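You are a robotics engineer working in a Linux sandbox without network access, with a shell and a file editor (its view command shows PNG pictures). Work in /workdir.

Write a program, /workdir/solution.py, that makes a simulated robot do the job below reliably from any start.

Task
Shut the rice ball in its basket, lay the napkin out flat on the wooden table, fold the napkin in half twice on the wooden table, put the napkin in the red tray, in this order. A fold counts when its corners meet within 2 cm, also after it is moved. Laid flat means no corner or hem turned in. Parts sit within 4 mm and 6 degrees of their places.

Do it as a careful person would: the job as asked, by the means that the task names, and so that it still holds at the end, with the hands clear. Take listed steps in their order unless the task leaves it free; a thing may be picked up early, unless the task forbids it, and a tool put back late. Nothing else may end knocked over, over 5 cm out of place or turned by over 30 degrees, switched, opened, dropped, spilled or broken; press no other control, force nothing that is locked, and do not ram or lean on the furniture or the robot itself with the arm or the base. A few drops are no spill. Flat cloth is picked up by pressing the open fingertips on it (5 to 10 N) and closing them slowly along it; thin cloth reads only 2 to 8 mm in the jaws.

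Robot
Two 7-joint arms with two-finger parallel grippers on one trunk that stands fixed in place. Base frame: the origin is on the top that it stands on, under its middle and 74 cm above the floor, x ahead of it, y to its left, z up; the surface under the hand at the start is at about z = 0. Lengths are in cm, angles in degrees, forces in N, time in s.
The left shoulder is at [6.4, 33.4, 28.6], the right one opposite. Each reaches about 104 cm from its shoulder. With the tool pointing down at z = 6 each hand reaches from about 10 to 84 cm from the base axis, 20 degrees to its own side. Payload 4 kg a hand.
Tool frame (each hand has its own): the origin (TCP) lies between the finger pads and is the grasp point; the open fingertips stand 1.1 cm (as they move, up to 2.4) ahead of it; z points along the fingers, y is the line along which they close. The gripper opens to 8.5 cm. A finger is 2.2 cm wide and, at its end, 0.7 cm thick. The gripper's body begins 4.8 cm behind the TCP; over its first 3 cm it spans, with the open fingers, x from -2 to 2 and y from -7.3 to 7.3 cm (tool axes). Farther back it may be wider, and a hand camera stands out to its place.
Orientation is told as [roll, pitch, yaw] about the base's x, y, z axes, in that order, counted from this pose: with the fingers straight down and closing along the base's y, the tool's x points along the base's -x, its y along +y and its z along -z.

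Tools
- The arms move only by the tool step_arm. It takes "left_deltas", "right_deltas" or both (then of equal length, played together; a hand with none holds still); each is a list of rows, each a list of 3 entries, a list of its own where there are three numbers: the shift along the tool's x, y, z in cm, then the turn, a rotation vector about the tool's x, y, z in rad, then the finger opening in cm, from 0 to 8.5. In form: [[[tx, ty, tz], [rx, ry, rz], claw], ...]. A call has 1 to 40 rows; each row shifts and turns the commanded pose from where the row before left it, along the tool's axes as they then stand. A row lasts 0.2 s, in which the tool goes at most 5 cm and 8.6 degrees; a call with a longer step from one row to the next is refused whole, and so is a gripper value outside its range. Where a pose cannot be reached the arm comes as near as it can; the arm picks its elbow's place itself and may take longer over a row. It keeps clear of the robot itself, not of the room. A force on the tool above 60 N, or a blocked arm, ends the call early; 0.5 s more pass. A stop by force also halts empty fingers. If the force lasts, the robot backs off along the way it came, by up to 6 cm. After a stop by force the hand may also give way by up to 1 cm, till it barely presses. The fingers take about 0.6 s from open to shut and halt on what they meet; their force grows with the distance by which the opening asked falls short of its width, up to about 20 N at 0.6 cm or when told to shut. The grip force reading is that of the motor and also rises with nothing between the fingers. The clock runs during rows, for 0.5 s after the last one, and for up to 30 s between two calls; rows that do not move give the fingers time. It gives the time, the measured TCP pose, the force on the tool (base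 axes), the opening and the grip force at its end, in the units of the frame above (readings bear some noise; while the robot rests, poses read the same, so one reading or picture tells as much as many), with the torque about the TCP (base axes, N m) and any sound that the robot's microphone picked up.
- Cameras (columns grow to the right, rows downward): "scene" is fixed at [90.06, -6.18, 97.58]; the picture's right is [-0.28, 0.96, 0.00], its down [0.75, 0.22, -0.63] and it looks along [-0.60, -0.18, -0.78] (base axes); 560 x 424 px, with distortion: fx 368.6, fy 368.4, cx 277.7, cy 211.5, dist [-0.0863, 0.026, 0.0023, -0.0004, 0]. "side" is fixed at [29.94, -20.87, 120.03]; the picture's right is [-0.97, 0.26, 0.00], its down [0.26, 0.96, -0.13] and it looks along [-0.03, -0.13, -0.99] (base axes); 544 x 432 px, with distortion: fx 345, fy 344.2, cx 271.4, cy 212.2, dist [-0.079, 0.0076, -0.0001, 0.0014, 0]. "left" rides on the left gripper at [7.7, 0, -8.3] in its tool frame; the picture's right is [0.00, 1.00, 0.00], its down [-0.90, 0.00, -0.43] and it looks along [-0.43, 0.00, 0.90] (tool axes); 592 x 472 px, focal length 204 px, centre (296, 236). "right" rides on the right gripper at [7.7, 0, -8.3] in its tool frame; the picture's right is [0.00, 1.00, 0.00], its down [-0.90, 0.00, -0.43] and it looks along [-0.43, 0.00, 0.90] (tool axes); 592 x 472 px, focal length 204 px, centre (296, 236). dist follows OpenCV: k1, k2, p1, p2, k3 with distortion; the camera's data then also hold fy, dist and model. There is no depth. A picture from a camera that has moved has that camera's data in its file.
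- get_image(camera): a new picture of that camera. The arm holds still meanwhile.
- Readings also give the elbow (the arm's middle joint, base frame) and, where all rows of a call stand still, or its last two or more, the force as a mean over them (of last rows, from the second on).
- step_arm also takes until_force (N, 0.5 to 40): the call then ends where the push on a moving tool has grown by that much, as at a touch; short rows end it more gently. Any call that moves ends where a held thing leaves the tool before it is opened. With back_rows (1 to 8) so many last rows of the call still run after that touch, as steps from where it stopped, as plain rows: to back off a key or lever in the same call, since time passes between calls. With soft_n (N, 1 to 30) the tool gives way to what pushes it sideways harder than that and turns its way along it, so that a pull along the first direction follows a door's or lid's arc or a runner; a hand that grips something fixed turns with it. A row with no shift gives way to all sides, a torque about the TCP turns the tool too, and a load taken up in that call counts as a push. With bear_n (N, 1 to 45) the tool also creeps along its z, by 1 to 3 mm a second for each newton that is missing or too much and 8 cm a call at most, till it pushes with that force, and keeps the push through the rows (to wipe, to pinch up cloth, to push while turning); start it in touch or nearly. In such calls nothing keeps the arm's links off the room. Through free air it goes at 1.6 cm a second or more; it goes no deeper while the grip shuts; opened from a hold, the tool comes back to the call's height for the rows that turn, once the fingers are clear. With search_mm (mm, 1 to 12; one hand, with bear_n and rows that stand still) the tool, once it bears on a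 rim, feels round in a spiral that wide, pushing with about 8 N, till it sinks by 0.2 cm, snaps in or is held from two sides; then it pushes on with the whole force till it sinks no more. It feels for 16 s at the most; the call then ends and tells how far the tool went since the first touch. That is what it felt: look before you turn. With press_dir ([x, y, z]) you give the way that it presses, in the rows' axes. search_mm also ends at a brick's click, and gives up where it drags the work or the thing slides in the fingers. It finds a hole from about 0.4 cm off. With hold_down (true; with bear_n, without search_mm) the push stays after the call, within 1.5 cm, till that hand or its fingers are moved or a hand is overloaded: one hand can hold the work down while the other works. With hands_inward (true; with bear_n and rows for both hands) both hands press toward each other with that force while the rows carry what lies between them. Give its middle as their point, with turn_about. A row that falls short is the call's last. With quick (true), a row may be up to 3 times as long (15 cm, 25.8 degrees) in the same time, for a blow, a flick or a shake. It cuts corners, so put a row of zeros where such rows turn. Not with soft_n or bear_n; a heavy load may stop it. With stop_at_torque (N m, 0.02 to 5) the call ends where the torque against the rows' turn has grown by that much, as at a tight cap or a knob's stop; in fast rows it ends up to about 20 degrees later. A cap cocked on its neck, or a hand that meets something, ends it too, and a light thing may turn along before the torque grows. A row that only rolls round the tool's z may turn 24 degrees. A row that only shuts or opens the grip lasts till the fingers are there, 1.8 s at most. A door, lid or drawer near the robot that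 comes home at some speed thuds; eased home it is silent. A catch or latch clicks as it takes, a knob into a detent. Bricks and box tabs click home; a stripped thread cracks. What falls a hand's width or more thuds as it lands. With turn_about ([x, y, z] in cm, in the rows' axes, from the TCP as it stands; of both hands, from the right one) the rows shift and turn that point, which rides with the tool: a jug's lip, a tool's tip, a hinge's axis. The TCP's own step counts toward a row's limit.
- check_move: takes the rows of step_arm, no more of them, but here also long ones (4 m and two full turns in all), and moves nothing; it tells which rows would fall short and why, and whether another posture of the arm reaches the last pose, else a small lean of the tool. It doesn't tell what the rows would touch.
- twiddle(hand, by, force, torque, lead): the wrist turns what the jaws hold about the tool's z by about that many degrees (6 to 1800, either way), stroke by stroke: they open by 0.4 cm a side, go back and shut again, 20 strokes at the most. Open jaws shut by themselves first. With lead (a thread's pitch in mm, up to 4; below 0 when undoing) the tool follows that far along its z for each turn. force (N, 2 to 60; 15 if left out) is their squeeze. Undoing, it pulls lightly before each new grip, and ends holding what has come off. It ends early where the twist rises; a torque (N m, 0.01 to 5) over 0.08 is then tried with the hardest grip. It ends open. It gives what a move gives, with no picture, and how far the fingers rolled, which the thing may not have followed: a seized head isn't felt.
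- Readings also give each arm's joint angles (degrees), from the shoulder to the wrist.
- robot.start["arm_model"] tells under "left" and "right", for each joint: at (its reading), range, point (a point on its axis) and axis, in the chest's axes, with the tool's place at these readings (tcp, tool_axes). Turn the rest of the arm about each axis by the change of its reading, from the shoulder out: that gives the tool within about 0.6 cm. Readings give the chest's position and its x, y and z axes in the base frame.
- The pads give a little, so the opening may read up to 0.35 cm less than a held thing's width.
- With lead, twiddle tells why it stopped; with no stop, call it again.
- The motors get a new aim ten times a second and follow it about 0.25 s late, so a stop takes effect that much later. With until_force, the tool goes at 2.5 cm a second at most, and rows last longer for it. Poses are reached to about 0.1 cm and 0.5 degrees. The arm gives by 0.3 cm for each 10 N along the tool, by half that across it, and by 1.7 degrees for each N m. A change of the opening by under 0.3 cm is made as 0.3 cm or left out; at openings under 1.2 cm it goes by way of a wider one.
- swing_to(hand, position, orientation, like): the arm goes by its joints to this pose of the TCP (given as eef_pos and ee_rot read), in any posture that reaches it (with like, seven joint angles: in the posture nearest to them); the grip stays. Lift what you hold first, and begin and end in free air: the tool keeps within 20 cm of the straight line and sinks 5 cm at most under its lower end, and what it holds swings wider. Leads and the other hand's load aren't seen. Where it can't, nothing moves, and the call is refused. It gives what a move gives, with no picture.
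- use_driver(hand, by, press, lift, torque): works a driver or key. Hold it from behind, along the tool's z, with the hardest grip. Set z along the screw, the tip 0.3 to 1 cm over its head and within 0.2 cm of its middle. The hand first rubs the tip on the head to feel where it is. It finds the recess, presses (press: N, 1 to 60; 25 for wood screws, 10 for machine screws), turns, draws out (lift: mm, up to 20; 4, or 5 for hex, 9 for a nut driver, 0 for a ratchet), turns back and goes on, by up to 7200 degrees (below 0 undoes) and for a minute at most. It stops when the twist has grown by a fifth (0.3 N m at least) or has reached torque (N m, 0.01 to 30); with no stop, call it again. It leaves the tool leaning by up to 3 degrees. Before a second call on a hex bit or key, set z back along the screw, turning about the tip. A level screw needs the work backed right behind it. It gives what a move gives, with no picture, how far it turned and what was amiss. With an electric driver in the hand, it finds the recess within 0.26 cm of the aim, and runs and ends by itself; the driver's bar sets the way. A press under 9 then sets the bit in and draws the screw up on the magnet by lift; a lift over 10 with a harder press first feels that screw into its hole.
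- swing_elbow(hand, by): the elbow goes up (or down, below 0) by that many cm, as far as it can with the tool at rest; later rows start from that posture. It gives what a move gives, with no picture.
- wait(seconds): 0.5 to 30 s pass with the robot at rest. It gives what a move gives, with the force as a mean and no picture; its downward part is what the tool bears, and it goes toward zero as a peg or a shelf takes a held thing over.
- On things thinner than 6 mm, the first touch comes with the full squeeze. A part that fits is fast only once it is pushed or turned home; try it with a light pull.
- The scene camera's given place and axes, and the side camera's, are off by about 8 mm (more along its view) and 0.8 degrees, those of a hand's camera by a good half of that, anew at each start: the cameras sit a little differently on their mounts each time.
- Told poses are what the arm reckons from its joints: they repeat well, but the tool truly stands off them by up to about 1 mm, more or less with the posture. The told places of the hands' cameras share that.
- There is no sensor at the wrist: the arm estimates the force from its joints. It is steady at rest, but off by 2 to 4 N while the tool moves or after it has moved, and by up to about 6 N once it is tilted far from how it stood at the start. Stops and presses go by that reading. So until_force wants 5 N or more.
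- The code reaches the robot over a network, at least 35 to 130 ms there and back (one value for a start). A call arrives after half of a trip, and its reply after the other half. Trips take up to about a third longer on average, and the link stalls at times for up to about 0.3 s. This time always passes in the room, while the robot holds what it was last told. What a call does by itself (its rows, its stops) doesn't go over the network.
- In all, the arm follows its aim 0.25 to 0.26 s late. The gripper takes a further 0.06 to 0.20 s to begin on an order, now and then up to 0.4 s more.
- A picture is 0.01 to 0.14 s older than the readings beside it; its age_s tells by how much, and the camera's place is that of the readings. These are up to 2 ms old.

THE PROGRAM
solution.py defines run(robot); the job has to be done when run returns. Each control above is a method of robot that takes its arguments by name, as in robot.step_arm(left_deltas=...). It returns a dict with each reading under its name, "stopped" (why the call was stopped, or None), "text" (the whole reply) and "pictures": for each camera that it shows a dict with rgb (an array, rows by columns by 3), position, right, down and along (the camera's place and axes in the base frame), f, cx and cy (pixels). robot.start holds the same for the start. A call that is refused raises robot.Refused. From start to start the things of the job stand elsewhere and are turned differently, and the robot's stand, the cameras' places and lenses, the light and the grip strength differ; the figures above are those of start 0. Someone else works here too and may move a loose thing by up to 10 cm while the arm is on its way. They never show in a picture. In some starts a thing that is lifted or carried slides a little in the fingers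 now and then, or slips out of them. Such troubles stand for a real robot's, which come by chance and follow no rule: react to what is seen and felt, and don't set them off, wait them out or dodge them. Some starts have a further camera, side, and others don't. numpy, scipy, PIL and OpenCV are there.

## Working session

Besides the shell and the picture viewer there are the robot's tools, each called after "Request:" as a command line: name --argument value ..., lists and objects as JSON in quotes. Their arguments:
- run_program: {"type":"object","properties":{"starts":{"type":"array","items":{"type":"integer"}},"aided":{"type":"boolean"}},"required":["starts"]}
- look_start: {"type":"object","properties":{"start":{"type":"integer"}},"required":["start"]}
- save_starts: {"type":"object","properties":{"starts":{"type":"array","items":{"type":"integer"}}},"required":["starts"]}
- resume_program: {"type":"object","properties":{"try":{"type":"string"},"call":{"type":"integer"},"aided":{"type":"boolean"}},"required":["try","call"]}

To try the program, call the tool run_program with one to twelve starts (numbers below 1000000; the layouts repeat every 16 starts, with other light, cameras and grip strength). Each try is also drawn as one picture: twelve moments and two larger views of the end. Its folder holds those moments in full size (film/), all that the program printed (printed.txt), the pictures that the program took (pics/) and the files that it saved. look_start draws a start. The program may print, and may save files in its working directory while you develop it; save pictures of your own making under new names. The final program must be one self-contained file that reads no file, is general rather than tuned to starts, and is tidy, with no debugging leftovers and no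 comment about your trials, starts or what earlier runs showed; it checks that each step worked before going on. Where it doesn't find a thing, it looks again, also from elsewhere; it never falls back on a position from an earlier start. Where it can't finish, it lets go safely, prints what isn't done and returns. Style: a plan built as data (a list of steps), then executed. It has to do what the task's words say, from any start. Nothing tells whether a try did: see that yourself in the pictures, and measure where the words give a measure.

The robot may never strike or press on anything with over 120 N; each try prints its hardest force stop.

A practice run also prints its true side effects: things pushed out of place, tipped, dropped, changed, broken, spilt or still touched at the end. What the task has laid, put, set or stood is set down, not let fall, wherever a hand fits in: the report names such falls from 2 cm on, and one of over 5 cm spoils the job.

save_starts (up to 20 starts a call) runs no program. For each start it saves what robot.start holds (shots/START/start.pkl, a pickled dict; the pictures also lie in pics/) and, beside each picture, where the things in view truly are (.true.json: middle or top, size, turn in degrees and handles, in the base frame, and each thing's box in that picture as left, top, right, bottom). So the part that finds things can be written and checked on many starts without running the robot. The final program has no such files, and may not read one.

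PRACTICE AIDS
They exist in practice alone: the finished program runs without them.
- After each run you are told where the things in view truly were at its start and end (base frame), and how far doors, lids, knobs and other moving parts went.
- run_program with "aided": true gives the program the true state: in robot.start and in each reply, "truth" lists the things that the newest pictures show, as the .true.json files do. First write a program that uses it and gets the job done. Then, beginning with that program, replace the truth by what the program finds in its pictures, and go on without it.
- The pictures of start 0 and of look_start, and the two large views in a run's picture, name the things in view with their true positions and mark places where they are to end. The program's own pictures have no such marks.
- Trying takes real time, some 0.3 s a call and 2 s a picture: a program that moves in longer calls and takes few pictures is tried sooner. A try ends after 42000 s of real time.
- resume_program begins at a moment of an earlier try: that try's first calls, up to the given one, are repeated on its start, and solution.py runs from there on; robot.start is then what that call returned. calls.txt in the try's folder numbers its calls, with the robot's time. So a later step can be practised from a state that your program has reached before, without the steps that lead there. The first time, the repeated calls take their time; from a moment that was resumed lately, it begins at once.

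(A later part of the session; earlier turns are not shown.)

```bash
cd /workdir; cat src/50_cloth_hands.py src/60_job.py src/70_flatten.py
```

```text
# ---------------------------------------------------------------- handling cloth

EMPTY, CRAMMED = 0.08, 1.6      # the jaws read less with no cloth in them, and more only with something else

# The opening at the start of a pinch, how hard the fingertips bear on the cloth, and the steps in which they close.
Pinch = namedtuple("Pinch", "opening press step")
DEEP = Pinch(5.0, 9.0, 0.6)
FINE = Pinch(3.2, 13.0, 0.33)
EDGE = Pinch(4.0, 8.0, 0.4)
CORNER = Pinch(6.0, 6.0, 0.5)


def holding(rig, hands):
    return all(EMPTY < rig.gap(h) < CRAMMED for h in hands)


def hover(rig, grips, opening, height=2.5):
    return rig.travel_all({h: g.shifted(z=height) for h, g in grips.items()}, gap=opening)


def touch_down(rig, grips, opening):
    """Brings the fingertips just above the cloth; gives what each hand's force reads there."""
    shorter = 1.3 * (opening / 8.5) ** 3
    rig.sweep({h: [g.shifted(z=0.4 - shorter)] for h, g in grips.items()}, 2.5, gap=opening)
    return {h: float(np.clip(rig.force(h)[2], -2.0, 5.0)) for h in grips}


def pinch(rig, grips, kind, drifts=None):
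    """From above: presses the open fingertips down and closes them, while each hand moves by its drift.

    The jaws shut fully only when they are off the table, so it ends with a slight lift.
    """
    bias = touch_down(rig, grips, kind.opening)
    force = kind.press + float(np.mean(list(bias.values())))
    gaps = [*np.arange(kind.opening - kind.step, 1.19, -kind.step), 0.0]
    rig.fingers(grips, [kind.opening] * 5, bear_n=force)
    rig.fingers(grips, gaps, drifts, bear_n=force)
    rig.fingers(grips, [0.0], bear_n=force)
    rig.sweep({h: [rig.pose(h).shifted(z=0.5)] for h in grips}, 0.6)
    log('   PINCH', [rig.gap(h) for h in grips], 'bias', list(bias.values())); nap('pinched')  #DEV
    return holding(rig, grips)


def stroke(rig, spots, shift):
    """Presses the fingertips lightly on the cloth and draws it along the table, the hands parting a little."""
    apart = 0.4 * unit(spots["left"] - spots["right"])
    shifts, grips = {"left": shift + apart, "right": shift - apart}, {}
    for hand, spot in spots.items():
        yaw = rig.pick_yaw(hand, spot, 0.0)
        lean = max((rig.reachable(hand, at, 0.0, yaw).lean for at in (spot, spot + shift)), key=np.linalg.norm)
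        grips[hand] = tip_pose(spot, 0.0, yaw, lean)
    hover(rig, grips, 2.0)
    force = 4.0 + float(np.mean(list(touch_down(rig, grips, 2.0).values())))
    rig.fingers(HANDS, [2.0] * 6, bear_n=force)
    rig.play(rig.rows({h: [rig.pose(h).shifted(shifts[h])] for h in HANDS}, 1.0), bear_n=force)
    rig.rise(HANDS, 6.0)
    nap('stroked')  #DEV


def let_go(rig, hands):
    rig.fingers(hands, [2.0, 3.5, 5.0])
    rig.rise(hands)


def drop_cloth(rig):
    """Lowers whatever cloth is in the jaws to the table, lets go of it and leaves both hands in free air."""
    hands = [h for h in HANDS if rig.asked[h] < 1.0]
    high = {h: [rig.reachable(h, rig.pose(h).tips, 1.5, rig.pose(h).yaw, level=False)] for h in hands
            if holding(rig, [h]) and rig.pose(h).tips[2] > 2.5}
    if high:
        rig.sweep(high, 2.5, until_force=8.0)
    if hands:
        let_go(rig, hands)


class Pair:
    """Both hands, with the cloth hanging from the line between them.

    The line's heading runs from the left hand to the right one. A hand keeps its angle
    to that line, unless it is given the angle that it is to take.
    """

    def __init__(self, rig, **angles):
        self.rig = rig
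        self.measure()
        self.yaws = {h: rig.pose(h).yaw - self.line for h in HANDS}
        for hand, angle in angles.items():
            self.yaws[hand] += wrap(angle - self.yaws[hand], 180.0)

    def measure(self):
        a, b = (self.rig.pose(h).tips for h in HANDS)
        self.middle, self.height = (a + b)[:2] / 2, (a + b)[2] / 2
        self.line, self.width = wrap(heading(b - a) + 90.0) - 90.0, dist(a, b)

    def poses(self, middle, height, line=None, width=None):
        line, width = self.line if line is None else line, width or self.width
        return {h: self.rig.reachable(h, middle - side * toward(line) * width / 2, height, line + self.yaws[h], level=False)
                for h, side in zip(HANDS, (1, -1))}

    def sweep(self, stations, speed, **options):
        arrived = self.rig.sweep({h: [poses[h] for poses in stations] for h in HANDS}, speed, **options)
        self.measure()
        return arrived

    def hang(self, middle, height, line, width):
        """Lifts the cloth and carries it to where it is to be laid from."""
        stations = [{h: self.rig.pose(h).shifted(z=0.12 * height) for h in HANDS}]
        for moved, risen, widened in ((0.3, 0.6, 0.5), (0.7, 0.95, 1.0), (1.0, 1.0, 1.0)):
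            stations.append(self.poses(self.middle + (middle - self.middle) * moved, height * risen,
                                       self.line + (line - self.line) * moved,
                                       self.width + (width - self.width) * widened))
        arrived = self.sweep(stations, 3.5)
        for hand in HANDS:
            self.rig.raise_elbow(hand)
        nap('hung')  #DEV
        return arrived

    def tighten(self, most):
        """Draws the hands apart till the cloth is taut between them."""
        self.sweep([self.poses(self.middle, self.height, width=most)], 0.4, until_force=6.0)
        log('   TIGHT to', self.width, 'most', most, str(self.rig.state['stopped'])[:30], [self.rig.gap(h) for h in HANDS])  #DEV
        if self.rig.state["stopped"]:
            self.width -= 1.0

    def lay(self, way, run, end=0.3, speed=3.0):
        """Brushes the hanging hem over the table and lays the rest down after it, to the line's left (1) or right."""
        ahead, top = left_of(toward(self.line)) * way, self.height
        path = ((5.0, top - 2.8), ((run + 3.5) / 2, (top + end) / 2 - 0.3), (run - 1.5, end + 2.2), (run, end))
        arrived = self.sweep([self.poses(self.middle + ahead * gone, height) for gone, height in path], speed)
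        nap('laid')  #DEV
        return arrived


# ---------------------------------------------------------------- looking about

class Job:
    """The robot, and what it has found out about the things on the table."""

    def __init__(self, robot):
        self.rig = Rig(robot)
        self.table = self.tray = self.tray_home = self.cloth = None
        self.places = {}
        self.layings = 0

    def picture_over(self, hand, xy, height, yaw=None, lean=5.0):
        self.rig.travel(hand, self.rig.look_pose(hand, xy, height, yaw, lean))
        return self.rig.picture(hand)

    def rest_pose(self, hand):
        """A place at the hand's own side, out of the other's way and view."""
        xy = (37.0, 27.0 if hand == "left" else -36.0)
        return pose(xy, 24.0, self.rig.free_yaw(hand, xy))

    def rest(self, hand):
        if dist(self.rig.pose(hand).p, self.rest_pose(hand).p) > 2.0:
            self.rig.travel(hand, self.rest_pose(hand))

    def lookouts(self):
        """Spots from above which, taken together, the right hand's camera sees the table; the nearest first."""
        front, right = self.table.front, self.table.right
        spots = [(front - 13.0, right + 26.0), (front - 38.0, right + 18.0), (front - 20.0, right + 55.0),
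                 (front - 20.0, right + 88.0)]
        return sorted(np.array(spots), key=lambda spot: dist(spot, self.rig.pose("right").p[:2]))

    def cloth_in(self, picture, centre, half, z=0.1, beside_tray=True, least=60.0):
        view = TopView(picture, centre, half, z)
        allowed = self.table.holds(view.grid, 1.0)
        for arm in self.rig.arms.values():
            allowed &= np.linalg.norm(view.grid - arm.base, axis=-1) > 7.0
        if beside_tray:
            allowed &= ~self.tray.covers(view.grid, 0.7)
        cloth = Cloth.find(view, allowed, least)
        show(cloth)  #DEV
        return cloth

    def view_cloth(self, centre, height, half, z=0.1, **options):
        """Looks down on the napkin with the right hand's camera, the left hand being out of the way."""
        rig = self.rig
        above = rig.look_pose("right", centre, height, rig.free_yaw("right", centre, 90))
        rig.travel_all({"left": self.rest_pose("left"), "right": above})
        self.cloth = self.cloth_in(rig.picture("right"), centre, half, z, **options)
        if self.cloth:
            self.places["napkin"] = self.cloth.middle
        return self.cloth

    def cloth_below(self, hand, z=0.1):
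        """The part of the napkin around the place that the hand hovers over."""
        return self.cloth_in(self.rig.picture(hand), self.rig.pose(hand).tips, 11.0, z, least=12.0)

    def has_room(self, spot):
        """Whether the open jaws can be pressed on the table there."""
        return bool(self.table.holds(spot, 0.5) and spot[1] > self.table.right + 9.0 and not self.tray.covers(spot, 4.0)
                    and all(dist(spot, arm.base) > 15.0 for arm in self.rig.arms.values())
                    and dist(spot, self.places.get("basket", (np.inf, 0.0))) > 12.0)

    @property
    def work_place(self):
        """The middle of the clear part of the table, where the napkin is laid out."""
        return np.array([self.table.front - 20.0, min(-3.0, self.table.left - TRAY - 24.0)])


def calibrate(rig, hand):
    """Finds how the hand's camera sits on its mount, from two pictures that agree."""
    found, spot = [], rig.arms[hand].base + (26.0, -8.0)
    for shift, z in ((0.0, 13.0), (3.0, 15.0), (0.0, 18.0), (6.0, 17.0), (3.0, 22.0)):
        rig.travel(hand, pose(spot + (shift, 0.0), z, 90.0), gap=8.5)
        error = mount_error(rig.picture(hand), rig.pose(hand), rig.gap(hand))
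        log('   CAL', hand, None if error is None else np.round(error * 10))  #DEV
        if error is not None:
            agreeing = [e for e in found if dist(e, error) < 0.15]
            if agreeing:
                rig.mounts[hand] += (agreeing[0] + error) / 2
                return
            found.append(error)
    if found:
        rig.mounts[hand] += np.median(found, axis=0)


def look_about(job):
    """Calibrates both hand cameras and finds the table's edges and the tray."""
    for hand in HANDS:
        calibrate(job.rig, hand)
    for spot, height in (((40.0, 18.0), 46.0), ((44.0, 20.0), 38.0), ((40.0, 8.0), 50.0), ((46.0, 14.0), 42.0)):
        picture = job.picture_over("left", spot, height, 180.0)
        job.table = job.table or find_table(picture)
        job.tray = job.table and find_tray(picture, job.table, spot, 40.0)
        log('   TABLE', job.table and np.array(job.table) - TRUTH.get('wooden table', {}).get('top', [0, 0])[:2] - [39, 69.5])  #DEV
        if job.tray:
            return True
    return False


# ---------------------------------------------------------------- the tray

def look_at_tray(job):
    last = job.tray.middle
    for shift, height in (((2.0, -6.0), 38.0), ((4.0, -10.0), 46.0), ((4.0, -20.0), 46.0), ((10.0, -2.0), 46.0)):
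        spot = np.maximum(np.minimum(last + shift, (50.0, job.table.left - 20.0)), (36.0, -12.0))
        tray = find_tray(job.picture_over("left", spot, height, 180.0), job.table, last, 32.0)
        log('   TRAY', tray and tray.middle, tray and tray.turn, TRUTH.get('red tray', {}).get('centre'), TRUTH.get('red tray', {}).get('yaw'))  #DEV
        if tray:
            job.tray = tray
            return tray
    raise Failed("the tray is not to be seen")


def slide_tray(job, goal, within):
    """Takes the tray by its rim and slides it along the table, till it is seen to stand at the goal."""
    rig = job.rig
    if rig.pose("right").p[1] > -34.0:
        job.rest("right")
    for attempt in range(5):
        tray = look_at_tray(job)
        turn = wrap(goal.turn - tray.turn, 90.0)
        if dist(tray.middle, goal.middle) < within and abs(turn) < 4.0:
            return True
        if attempt < 4 and rig.travel("left", tray.rim_pose(6.5), gap=3.2, over=10.0):
            if rig.go("left", tray.rim_pose(3.4), speed=2.5, until_force=12.0):
                rig.fingers(["left"], [0.0, 0.0])
                if rig.gap("left") > 0.15:
                    job.tray_home = job.tray_home or tray
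                    rig.go("left", Tray(goal.middle, tray.turn + turn).rim_pose(3.4), speed=3.0)
                    job.tray = goal
                rig.fingers(["left"], [2.5])
            rig.rise(["left"])
    return False


def make_room(job):
    """Slides the tray to the table's left end."""
    return slide_tray(job, Tray(np.array([job.table.front - 18.0, job.table.left - TRAY / 2 - 2.0]), 0.0), 1.5)


def return_tray(job):
    return job.tray_home is None or slide_tray(job, job.tray_home, 1.5)


# ---------------------------------------------------------------- laying the napkin out

CORNER_DEPTH = 1.3       # how far inside its tip a corner is taken
HEM_STEP = 9.0           # how far from a corner the crumpled napkin is taken by its hem


def find_napkin(job):
    """Looks at the napkin from straight above it; it is sought all over if need be."""
    for spot in [job.places["napkin"]] + job.lookouts() if "napkin" in job.places else job.lookouts():
        for _ in range(3):
            spot = np.clip(spot, (12.0, job.table.right + 12.0), (job.table.front - 10.0, 5.0))
            cloth = job.view_cloth(spot, 43.0 if spot[1] > -45.0 else 36.0, 26.0)
            if cloth is None:
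                break
            if dist(cloth.middle, spot) < 7.0:
                return cloth
            spot = cloth.middle
        if cloth:
            return cloth
    raise Failed("the napkin is not to be seen")


def take_corners(job, corners, way, cameras_out=False):
    """Squeezes each corner, given by its tip and the way into the cloth, between the fingertips.

    That draws in the hem, so each hand gives way toward the other as it closes. The hands
    are set so that they can go on to lay the cloth forward (way 1) or backward.
    """
    rig, aims = job.rig, {}
    for hand, (tip, inward) in corners.items():
        spot, yaw, side = tip + inward * CORNER_DEPTH, heading(inward), 1 if hand == "left" else -1
        if not job.has_room(spot):
            return False
        if not cameras_out:
            path = [job.work_place + (ahead, side * NAPKIN / 2) for ahead in (-22.0, 22.0)]
            yaw = rig.pick_yaw(hand, spot, yaw, wrap(-side * (90.0 + 45.0 * way) - yaw), path)
        aims[hand] = rig.reachable(hand, spot, 0.0, yaw)
    for within in (1.5, 2.5):
        hover(rig, aims, CORNER.opening, 10.0)
        grips = dict(aims)
        for hand, (tip, _) in corners.items():
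            cloth = job.cloth_below(hand)
            corner = cloth and cloth.corner_at(tip, within)
            log('   CORNER', hand, tip, corner and (corner.tip - tip) * 10)  #DEV
            if corner:
                grips[hand] = aims[hand].shifted(corner.tip - tip)
            elif cloth is None or np.linalg.norm(cloth.outline - tip, axis=1).min() > 2.0:
                return False
        left, right = ((grips.get(h) or rig.pose(h)).tips[:2] for h in HANDS)
        give = unit(right - left) * 0.75 * (CORNER_DEPTH + FINGER_WIDTH / 2)
        if pinch(rig, grips, CORNER, {"left": give, "right": -give}):
            return True
        let_go(rig, grips)
    return False


def lay_curtain(job, way):
    """Lets the napkin hang from the hem between the hands and lays it down, forward (way 1) or backward."""
    pair, run = Pair(job.rig, left=-45.0 * way, right=45.0 * way), NAPKIN + 4.5
    end = job.work_place + (way * (NAPKIN / 2 - 1.0), 0.0)
    pair.hang(end - (way * run, 0.0), NAPKIN + 0.5, -90.0, min(pair.width, 28.0))
    pair.tighten(NAPKIN - 1.8)
    pair.lay(way, run)


def corner_grip(cloth, point):
    """The tip and the way into the cloth at a corner of the outline, true or not."""
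    corner = cloth.corner_at(point)
    if corner:
        return corner.tip, unit(corner.u + corner.v)
    near = cloth.mask & (np.linalg.norm(cloth.view.grid - point, axis=-1) < 5.0)
    return point, unit(cloth.view.grid[near].mean(0) - point)


def lift_by_hem(job):
    """Takes the napkin by a hem, a little way from its best corner; gives whether that hem is blue, or None."""
    rig, cloth = job.rig, job.cloth
    line, choices = cloth.outline, []
    for corner in cloth.corners:
        at = np.linalg.norm(line - corner.tip, axis=1).argmin()
        for sense, hem, blue in ((1, corner.u, corner.blue[0]), (-1, corner.v, corner.blue[1])):
            middle, along = fit_line(line[(at + sense * (int(10 * HEM_STEP) + np.arange(-25, 25))) % len(line)])
            straight = (middle - corner.tip) @ hem - 2 * abs(cross(hem, middle - corner.tip)) + 5 * along @ hem
            inward = left_of(along) * sense
            spot = middle + inward * 1.8
            if job.has_room(spot):
                choices.append((60 * corner.match + straight, spot, inward, blue))
    if not choices:
        free = [spot for spot in cloth.view.grid[cloth.depth > 1.5][::20] if job.has_room(spot)]
        if not free:
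            raise Failed("the napkin lies where no hand can take it")
        choices = [(0.0, min(free, key=lambda spot: dist(spot, job.work_place)), toward(90.0), 0)]
    _, spot, inward, blue = max(choices, key=lambda choice: choice[0])
    grip = rig.reachable("right", spot, 0.0, rig.pick_yaw("right", spot, heading(inward)))
    log('   Q', spot, 'blue', blue)  #DEV
    hover(rig, {"right": grip}, DEEP.opening, 6.0)
    return blue if pinch(rig, {"right": grip}, DEEP) else None


def trail_napkin(job):
    """Lets the napkin hang from the right hand and trails it over the table; gives where its end should lie."""
    rig, held = job.rig, job.rig.pose("right")
    arm, start = rig.arms["right"], job.work_place + (-3.0, 15.0)
    arc = [arm.base + 28.0 * toward(bearing) for bearing in np.arange(arm.bearing(held.p), 10.0, 35.0)]
    places = arc or [held.p[:2]]
    yaws = np.linspace(held.yaw, 180.0, len(places) + 1)
    rig.go("right", held.shifted(z=17.0), *[pose(p, 50.0, yaw) for p, yaw in zip(places, yaws)],
           tip_pose(start, 43.0, 180.0), speed=4.5)
    rig.raise_elbow("right")
    nap('hang')  #DEV
    end = max(start[1] - 50.0, -38.0)
    path = ((0.1, 35.0), (0.2, 31.0), (0.55, 26.0), (0.9, 14.0), (1.0, 13.0))
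    rig.go("right", *[tip_pose((start[0], start[1] + share * (end - start[1])), height, 180.0) for share, height in path],
           speed=3.0)
    return np.array([start[0], end + 26.0])


def untangle(job):
    """Opens a crumpled napkin.

    Hung from a hem near one corner, its lowest point is the opposite corner. Stretched
    between the two and laid down, it shows a third corner, next to the second one.
    """
    rig = job.rig
    blue = lift_by_hem(job)
    if blue is None:
        return
    trail = trail_napkin(job)
    job.places["napkin"] = trail - (0.0, 10.0)
    cloth = job.cloth_in(job.picture_over("left", trail, 30.0, 90.0), trail, 22.0)
    if cloth is None or not holding(rig, ["right"]):
        return
    held = rig.pose("right").tips[:2]
    far = max(cloth.outline, key=lambda point: dist(point, held))
    corner = next((c for c in cloth.corners if dist(c.tip, held) > dist(far, held) - 5.0), None)
    way = 1
    if corner and corner.blue[0] != corner.blue[1]:
        hem, other = (corner.u, corner.v) if corner.blue[0] != blue else (corner.v, corner.u)
        way = 1 if hem[0] < other[0] else -1
    log('   A', corner and corner.match, corner and corner.blue, 'way', way)  #DEV
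    if not take_corners(job, {"left": corner_grip(cloth, corner.tip if corner else far)}, -way):
        return
    pair, run = Pair(rig, left=0.0), 31.0
    pair.hang(job.work_place + (-way * run / 2, 0.0), 30.0, -90.0, min(pair.width, 36.0))
    pair.tighten(42.0)
    pair.lay(way, run, 1.5)
    let_go(rig, ["right"])
    job.places["napkin"] = job.work_place
    cloth = job.cloth_in(job.picture_over("right", job.work_place - (0.0, 7.0), 38.0), job.work_place, 26.0)
    if cloth is None or not holding(rig, ["left"]):
        return
    held = rig.pose("left").tips[:2]
    free = [c for c in cloth.corners if 22.0 < dist(c.tip, held) < 37.0 and min((held - c.tip) * (way, 1)) > 10.0]
    log('   D', [(round(c.match, 2), c.blue) for c in free])  #DEV
    if free and take_corners(job, {"right": corner_grip(cloth, free[0].tip)}, -way):
        lay_curtain(job, -way)


def best_hem(job):
    """The side of the outline whose ends look most like true corners, by the hand that is to take each end."""
    cloth, choices = job.cloth, []
    quad = cloth.quad()
    matches = [corner.match if corner else 0.2 for corner in map(cloth.corner_at, quad)]
    for i in range(4):
        for left, right in ((i, i - 1), (i - 1, i)):
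            length = dist(quad[left], quad[right])
            near = min(dist(quad[k], job.rig.arms[h].base) for h, k in zip(HANDS, (left, right)))
            lengthwise = abs(unit(quad[left] - quad[right])[0])
            free = job.has_room(quad[left] * 0.96 + cloth.middle * 0.04) and job.has_room(quad[right] * 0.96 + cloth.middle * 0.04)
            if 22.0 < length < NAPKIN + 2.5 and quad[left][1] > quad[right][1] - 12.0 and free:
                worth = 2 * min(matches[left], matches[right]) + matches[left] + matches[right]
                choices.append((worth + 0.05 * length - 0.3 * lengthwise + 0.005 * min(near, 30.0), left, right))
    log('   HEMS', np.array(matches) * 10, quad, choices and max(choices))  #DEV
    return dict(zip(HANDS, quad[list(max(choices)[1:])])) if choices else None


def lay_again(job, ends):
    """Takes the napkin by the ends of a hem and lays it down anew, so that the rest is brushed out."""
    way = 1 if cross(ends["right"] - ends["left"], job.cloth.middle - ends["left"]) < 0 else -1
    if take_corners(job, {hand: corner_grip(job.cloth, end) for hand, end in ends.items()}, way):
        job.places["napkin"] = job.work_place
        lay_curtain(job, way)


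def smooth(job):
    """Draws the open napkin a little way by its front or rear hem, which pulls out ridges and ripples."""
    way = -1 if job.cloth.middle[0] > job.work_place[0] - 1.5 else 1
    left, right = job.cloth.ends()[way > 0]
    ahead = left_of(unit(right - left)) * way
    spots = {"left": left + unit(right - left) * 5.0, "right": right + unit(left - right) * 5.0}
    stroke(job.rig, {hand: spot - 2.8 * ahead for hand, spot in spots.items()}, 3.0 * ahead)


def lies_flat(job):
    cloth = job.cloth
    log('   FLAT? area %.3f' % (cloth.area / NAPKIN ** 2), 'marks', len(Weave(cloth).marks), 'spread', Weave(cloth).spread_out(), TRUTH.get('napkin', {}).get('lies_open'), 'off', cloth.middle - job.work_place)  #DEV
    return cloth.area > 0.96 * NAPKIN ** 2 and Weave(cloth).spread_out()


def lay_out(job):
    """One more attempt at opening the napkin, by the way that fits how it lies."""
    if job.cloth is None:
        find_napkin(job)
    job.layings += 1
    half_open = job.cloth.area > (0.6 if job.layings % 3 else 0.8) * NAPKIN ** 2
    ends = best_hem(job) if half_open and dist(job.cloth.middle, job.work_place) < 14.0 else None
    if ends:
        lay_again(job, ends)
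    else:
        untangle(job)
    drop_cloth(job.rig)
    find_napkin(job)
    lies_flat(job)  #DEV
    for least in (0.9, 0.97):
        if job.cloth.area < least * NAPKIN ** 2 or dist(job.cloth.middle, job.work_place) > 7.0:
            break
        smooth(job)
        find_napkin(job)
        if lies_flat(job):
            return True
    return False
```

```bash
cd /workdir; cat src/80_folds.py src/90_plan.py dev/hooks.py dev/full.py dev/e21.py dev/off.py dev/build.sh dev/bv.sh
```

```text
# ---------------------------------------------------------------- folding the napkin and putting it away

def measures(cloth, lengths, widths):
    """Whether the outline is a quadrangle with its sides along x and along y within these ranges."""
    if cloth is None:
        return False
    rear, front = cloth.ends()
    along, across = np.linalg.norm(front - rear, axis=1), [dist(*rear), dist(*front)]
    log('   SIDES', along, np.array(across), 'fill %.3f' % (cloth.area / np.mean(along) / np.mean(across))); mismatch('')  #DEV
    return (lengths[0] < min(along) and max(along) < lengths[1] and widths[0] < min(across) and max(across) < widths[1]
            and 0.93 < cloth.area / np.mean(along) / np.mean(across) < 1.07)


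def pinch_middle_line(job):
    """Pinches up both ends of the line that is to be the crease; tells whether both pinches sit on it."""
    rig = job.rig
    ends = Weave(job.cloth).middle_line(2.0)
    line = heading(ends[1] - ends[0])
    grips = {h: rig.reachable(h, end, 0.0, rig.pick_yaw(h, end, line)) for h, end in zip(HANDS, ends)}
    hover(rig, grips, FINE.opening)
    for hand in HANDS:
        at = rig.pose(hand)
        offset = crease_offset(rig.picture(hand), at, 0.0)
        log('   HOVER', hand, offset)  #DEV
        grips[hand] = at.shifted(offset).at_height(grips[hand].p[2])
    pinch(rig, grips, FINE)
    errors = [np.linalg.norm(crease_offset(rig.picture(h), rig.pose(h), 1.6)) for h in HANDS]
    log('   ERR', np.array(errors) * 10)  #DEV
    if max(errors) < 0.4 and all(EMPTY < rig.gap(h) < 0.6 for h in HANDS):
        return True
    rig.fingers(HANDS, [3.0])
    rig.rise(HANDS, 4.0)
    stroke(rig, {h: g.tips[:2] - (0.0, 12.0) for h, g in grips.items()}, np.array([0.0, -4.0]))
    return False


def fold_once(job):
    """Lifts the napkin by its middle line, so that the halves hang together, and lays it down to the right."""
    rig = job.rig
    for _ in range(4):
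        if pinch_middle_line(job):
            break
        cloth = job.view_cloth(job.cloth.middle, 43.0, 26.0)
        if cloth is None or cloth.area < 0.9 * NAPKIN ** 2 or len(Weave(cloth).marks) < 70:
            return False
    else:
        return False
    pair = Pair(rig)
    start = np.array([job.table.front - 22.5, 4.5])
    pair.hang(start, (NAPKIN - FINE.opening) / 2 + 2.4, 0.0, pair.width + 0.3)
    rig.wait(1.0)
    pair.lay(-1, 24.0, 0.4, speed=2.2)
    rig.fingers(HANDS, [1.5])
    rig.sweep({h: [rig.pose(h).shifted((0.0, -ahead), up) for ahead, up in ((1.5, 1.5), (3.0, 5.0), (3.0, 12.0))]
               for h in HANDS}, 2.5, gap=2.5)
    return measures(job.view_cloth(start - (0.0, 15.0), 42.0, 24.0, 0.2), (33.5, 36.2), (16.0, 18.4))


def fold_again(job):
    """Takes the rear edge by its middle, carries it over to the front edge and brushes it down."""
    rig, hand = job.rig, "left"
    rear, front = (ends.mean(0) for ends in job.cloth.ends())
    way, outside = unit(front - rear), 0.4
    spot = rear + way * (EDGE.opening / 2 - outside)
    grip = rig.reachable(hand, spot, 0.0, rig.pick_yaw(hand, spot, heading(way) + 90.0, later=[front]))
    job.rest("right")
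    hover(rig, {hand: grip}, EDGE.opening, 10.0)
    cloth = job.cloth_below(hand, 0.2)
    edge = cloth.outline[np.linalg.norm(cloth.outline - rear, axis=1) < 2.0] if cloth else []
    if len(edge) < 20:
        return False
    log('   EDGE', rear, float((edge.mean(0) - rear) @ way))  #DEV
    grip = grip.shifted(way * ((edge.mean(0) - rear) @ way))
    pinch(rig, {hand: grip}, EDGE, {hand: way * EDGE.opening / 2})
    held, carry = rig.pose(hand), NAPKIN - 2 * (EDGE.opening - outside)

    def along(gone, height):
        return tip_pose(held.tips[:2] + way * gone, height, held.yaw, held.lean)

    arc = ((0.02, 2.0), (0.15, 5.6), (0.5, 8.0), (0.85, 5.6), (1.0, 2.5), (1.0, 0.9))
    rig.go(hand, *[along(carry * share, height) for share, height in arc], speed=2.0)
    nap('down')  #DEV
    rig.fingers([hand], np.linspace(1.3, 3.0, 4))
    nap('opened')  #DEV
    rig.go(hand, along(carry + 6.0, 1.2), speed=1.0)
    nap('swept'); mismatch('swept')  #DEV
    aside = left_of(way) * (NAPKIN / 4 - 2.0)
    rig.go(hand, along(carry + 6.0, 5.0), *[along(carry + ahead, height).shifted(aside)
                                            for ahead, height in ((-4.0, 5.0), (-4.0, 1.2))], speed=3.0)
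    rig.go(hand, along(carry + 6.0, 1.0).shifted(aside), speed=1.0)
    rig.rise([hand])
    return measures(job.view_cloth(front - way * NAPKIN / 4, 30.0, 16.0, 0.3), (16.0, 18.6), (16.0, 18.6))


def put_in_tray(job):
    """Lifts the folded napkin by its two front corners and lays it into the tray, which is brought alongside."""
    rig = job.rig
    beside = Tray(np.array([min(39.0, job.table.front - 12.0), job.cloth.outline[:, 1].max() + TRAY / 2 + 5.0]), 0.0)
    if not slide_tray(job, beside, 1.5):
        raise Failed("the tray could not be brought to the napkin")
    tips = job.cloth.ends()[1]
    line = heading(tips[1] - tips[0])
    if not take_corners(job, {"left": (tips[0], toward(line - 45.0)), "right": (tips[1], toward(line - 135.0))}, 1, True):
        let_go(rig, HANDS)
        return False
    pair = Pair(rig)
    end = job.tray.middle + toward(job.tray.turn) * (NAPKIN / 4 - 0.3)
    pair.hang(end - toward(job.tray.turn) * 23.0, NAPKIN / 2 + 1.5, job.tray.turn - 90.0, pair.width)
    rig.picture('scene'); log('   HELD', [rig.gap(h) for h in HANDS])  #DEV
    pair.lay(1, 23.0, TRAY_FLOOR + 0.4, speed=2.2)
    let_go(rig, HANDS)
    job.view_cloth(job.tray.middle, 30.0, 16.0, TRAY_FLOOR + 0.3, beside_tray=False)
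    mismatch('tray')  #DEV
    return True


# ---------------------------------------------------------------- the plan

# A step's act tells whether it was seen to work. If not, the plan goes back to the step named
# as back, or tries the same one again, as long as tries are left.
Step = namedtuple("Step", "name act tries back", defaults=[None])

LAY_OUT = "lay the napkin out flat"
PLAN = [
    Step("find the table's edges and the tray", look_about, 2),
    Step("put the rice ball in the basket", put_ball_in_basket, 6),
    Step("put the lid on the basket", shut_basket, 6),
    Step("slide the tray aside", make_room, 2),
    Step(LAY_OUT, lay_out, 12),
    Step("fold the napkin in half", fold_once, 3, LAY_OUT),
    Step("fold the napkin in half again", fold_again, 3, LAY_OUT),
    Step("put the napkin in the tray", put_in_tray, 3),
    Step("slide the tray back", return_tray, 2),
]


def withdraw(job):
    """Sets down whatever is held, returns the tray and takes both hands clear."""
    rig = job.rig
    if rig.gap("right") > max(1.5, rig.asked["right"] + 0.05):
        set_down(rig, "right")
    drop_cloth(rig)
    return_tray(job)


def run(robot):
    robot = Spy(robot); log('LAYOUT', layout() if 'rice basket' in TRUTH else None)  #DEV
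    job, names = Job(robot), [step.name for step in PLAN]
    left, index = [step.tries for step in PLAN], 0
    try:
        while index < len(PLAN):
            step = PLAN[index]
            if not left[index]:
                raise Failed("no try is left")
            left[index] -= 1
            worked = step.act(job)
            log('STEP', step.act.__name__, worked, 't=%.0f' % job.rig.state['time_s'], 'call', robot.n); worked = verdict(job, step, worked)  #DEV
            index = index + 1 if worked else names.index(step.back or step.name)
        print("Done.")
    except (Failed, robot.Refused) as trouble:
        print("Not done (%s): %s." % (trouble, "; ".join(names[index:])))
        log('FAILED', trouble)  #DEV
        try:
            withdraw(job)
        except (Failed, robot.Refused) as trouble:
            print("The tray is not back in its place (%s)." % trouble)
    job.rig.travel_all({hand: job.rest_pose(hand) for hand in HANDS})
    log('END', 't=%.0f' % job.rig.state['time_s'], 'real', _time.time() - robot.t0)  #DEV


# ---- dev overlay
import time as _time, json as _json, builtins as _b
_LOG=open('log.txt','a')
def log(*a):
    _LOG.write(' '.join(str(np.round(x,1).tolist()) if isinstance(x,np.ndarray) else ('%.2f'%x if isinstance(x,float) else str(x)) for x in a).replace(', ',',')+'\n'); _LOG.flush()
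TRUTH={}
class Spy:
    def __init__(s,r):
        s.r=r; s.Refused=r.Refused; s.start=s.last=r.start; s.n=0; s.t0=_time.time(); s.keep(r.start)
    def keep(s,o):
        for x in o.get('truth') or []: TRUTH[x['name']]=x
    def __getattr__(s,name):
        f=getattr(s.r,name)
        def call(**kw):
            s.n+=1
            try: o=f(**kw)
            except s.Refused as e:
                log('#%d'%s.n,name,'REFUSED',str(e)[:200]); raise
            s.keep(o)
            if name=='get_image':
                p=o['pictures'][kw['camera']]
                cv2.imwrite('p%03d_%s.png'%(s.n,kw['camera']),p['rgb'][...,::-1])
                _json.dump({'cam':{k:(v.tolist() if isinstance(v,np.ndarray) else v) for k,v in p.items() if k!='rgb'},'truth':TRUTH,'state':{k:v for k,v in getattr(s,'last',s.start).items() if k.startswith(('left_','right_'))}},open('p%03d_%s.json'%(s.n,kw['camera']),'w'))
                log('#%d'%s.n,'pic',kw['camera'])
            elif name!='check_move':
                s.last=o
                hs=[h for h in HANDS if h+'_deltas' in kw or kw.get('hand')==h]
                extra=[l for l in o['text'].split('\n') if not l.startswith(('left_','right_','chest','time_s','left joints','right joints'))]
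                log('#%d t=%.1f %s'%(s.n,o['time_s'],name[:5]),*['%s %s %s g%.2f/%.0f F%s el%s j7=%.0f'%(h[0].upper(),np.round(o[h+'_eef_pos'],1).tolist(),np.round(o[h+'_ee_rot']).astype(int).tolist(),o[h+'_finger_gap'],o[h+'_grasp_force'],np.round(o[h+'_force']).astype(int).tolist(),np.round(o[h+'_elbow']).astype(int).tolist(),o[h+'_joint angles'][6]) for h in hs],'!! '+' / '.join(extra)[:260] if extra else '')
            return o
        return call
def nap(tag=''):
    n=TRUTH.get('napkin')
    if n: log('   NAP',tag,n['own_corners'],n['lies_open'],'top',n['top_z'])
def own(): return np.array(TRUTH['napkin']['own_corners'],float)
LAY=[[42.8, -52.2], [45.5, -45.8], [43.6, -55.7], [45.6, -49.8], [45.1, -48.1], [50.1, -52.0], [46.8, -57.5], [46.9, -50.3], [43.1, -49.0], [47.6, -50.3], [46.6, -53.7], [43.1, -51.7], [50.1, -47.3], [44.1, -49.5], [44.6, -47.0], [50.4, -50.7]]
def layout():
    return int(np.argmin(np.linalg.norm(np.array(LAY)-TRUTH['rice basket']['centre'][:2],axis=1)))
def mismatch(tag):
    if 'napkin' in TRUTH:
        oc=own(); log('   MISS',tag,sorted(round(dist(oc[i],oc[j]),1) for i in range(4) for j in range(i)),'top',TRUTH['napkin']['top_z'],'open',TRUTH['napkin']['lies_open'])
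SHOWN=[0]
def show(cl):
    SHOWN[0]+=1; nap('v%02d'%SHOWN[0])
    if cl is not None: cv2.imwrite('v%02d.png'%SHOWN[0],draw(cl,own() if 'napkin' in TRUTH else np.zeros((0,3))))
def resumed(robot,cal=True):
    robot=Spy(robot); job=Job(robot); T=TRUTH; job.rig.picture('scene'); tb=T['wooden table']['top']
    job.table=Table(tb[0]+39,tb[1]+69.5); job.tray=job.tray_home=Tray(np.array(T['red tray']['centre'][:2]),wrap(T['red tray']['yaw'],90))
    if cal is True:
        job.rest('left'); calibrate(job,'right',(32,-42)); job.rest('right'); calibrate(job,'left',(32,-42)); log('MOUNTS',{h:m.round(2).tolist() for h,m in job.rig.mounts.items()})
    else: job.rig.mounts={h:np.array(m) for h,m in cal.items()}
    return job
def truth_of(name): return np.array(TRUTH.get({'rice ball':'sticky rice ball','lid':'woven lid','basket':'rice basket'}[name],{}).get('centre',[0,0])[:2])
def C(): return np.array(TRUTH['napkin']['centre'][:2])
def extra_views(job,z):
    rig=job.rig; c=job.cloth.middle
    for off,h in (((0,0),22.),((0,9),22.),((0,-9),22.),((9,0),22.)):
        job.picture_over('right',c+off,h,rig.free_yaw('right',c,90))
def verdict(job,step,worked):
    if step.act is lay_out and not worked and job.layings>=6: raise Failed('dev: enough layings')
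    if step.act is fold_again and job.cloth: extra_views(job,.3); return True
    return worked
def drag(job, ends, away, inset, aside, shift, spread, force=4.0):
    rig=job.rig; line=unit(ends['right']-ends['left']); spots={}; 
    for h,side in zip(HANDS,(1,-1)):
        p=ends[h]-away*inset+line*side*aside
        spots[h]=rig.reachable(h,p,0.0,rig.pick_yaw(h,p,heading(away)))
    hover(rig, spots, 2.0)
    f = force + float(np.mean(list(touch_down(rig, spots, 2.0).values())))
    rig.fingers(spots, [2.0] * 3, bear_n=f)
    rig.play(rig.rows({h: [rig.pose(h).shifted(away*shift-line*side*spread)] for h,side in zip(HANDS,(1,-1))}, 1.0), bear_n=f)
    rig.rise(spots, 6.0); nap('stroked')
def run(robot):
    job=resumed(robot,{'left':[-.25,.3,1.0],'right':[0,-.1,.1]}); rig=job.rig; nap('start')
    job.tray=Tray(np.array([37.5,32.5]),0.)
    let_go(rig,HANDS); nap('let go'); job.places['napkin']=job.work_place
    find_napkin(job); lies_flat(job)
    for v in V['v']:
        rear,front=ends_of(job.cloth)
        if v[0]=='back': drag(job,dict(zip(HANDS,rear)),np.array([-1.,0]),*v[1:])
        if v[0]=='front': drag(job,dict(zip(HANDS,front)),np.array([1.,0]),*v[1:])
        if v[0]=='right': drag(job,dict(zip(HANDS,[rear[1],front[1]])),np.array([0,-1.]),*v[1:])
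        find_napkin(job); lies_flat(job)
"""offline helpers: exec the built solution; iterate logged views"""
import re,glob,json,os,sys
os.chdir('/workdir')
import subprocess
_src=''.join(open(f).read() for f in sorted(glob.glob('src/*.py')))
_src='\n'.join(l for l in _src.split('\n') if not l.rstrip().endswith('#DEV'))
exec(_src); exec(open('dev/draw.py').read())
def events(d):
    """yields (kind, line, last picture file, mounts)"""
    cal={'left':[],'right':[]}; pic=None
    for l in open(d+'/log.txt'):
        m=re.match(r'   CAL (\w+) (\[.*\])',l)
        if m: cal[m[1]].append(np.array(eval(m[2]))/10)
        m=re.match(r'#(\d+) pic (\w+)',l)
        if m: pic=(d+'/p%03d_%s.png'%(int(m[1]),m[2]),m[2])
        yield l,pic,cal
def picture_of(pic,cal):
    p,truth,st=load(pic[0]); h=pic[1]
    if h in cal:
        p=dict(remounted(p,np.mean(cal[h][-2:],0) if cal[h] else np.zeros(3)),gap=st[h+'_finger_gap'])
    return p,truth,st
def cloth_of(p,truth,half=26.,z=.1,centre=None,tray=True,least=60.):
    tb=truth['wooden table']['top']; table=Table(tb[0]+39,tb[1]+69.5)
    view=TopView(p,truth['napkin']['centre'][:2] if centre is None else centre,half,z); al=table.holds(view.grid,1.0)
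    for b in ((6.4,33.4),(6.4,-33.4)): al&=np.linalg.norm(view.grid-b,axis=-1)>7
    if tray: al&=~Tray(np.array(truth['red tray']['centre'][:2]),truth['red tray']['yaw']).covers(view.grid,.7)
    return Cloth.find(view,al,least)
#!/bin/bash
# build.sh [experiment files]: src parts + dev hooks + experiment
cd /workdir; cat src/*.py dev/hooks.py dev/draw.py dev/arm.py "$@" > solution.py; python3 -m py_compile solution.py && python3 -m pyflakes solution.py 2>/dev/null | head
#!/bin/bash
# bv.sh experiment "dict args"
cd /workdir; echo "V=dict($2)" > dev/var.py; dev/build.sh dev/var.py $1
```

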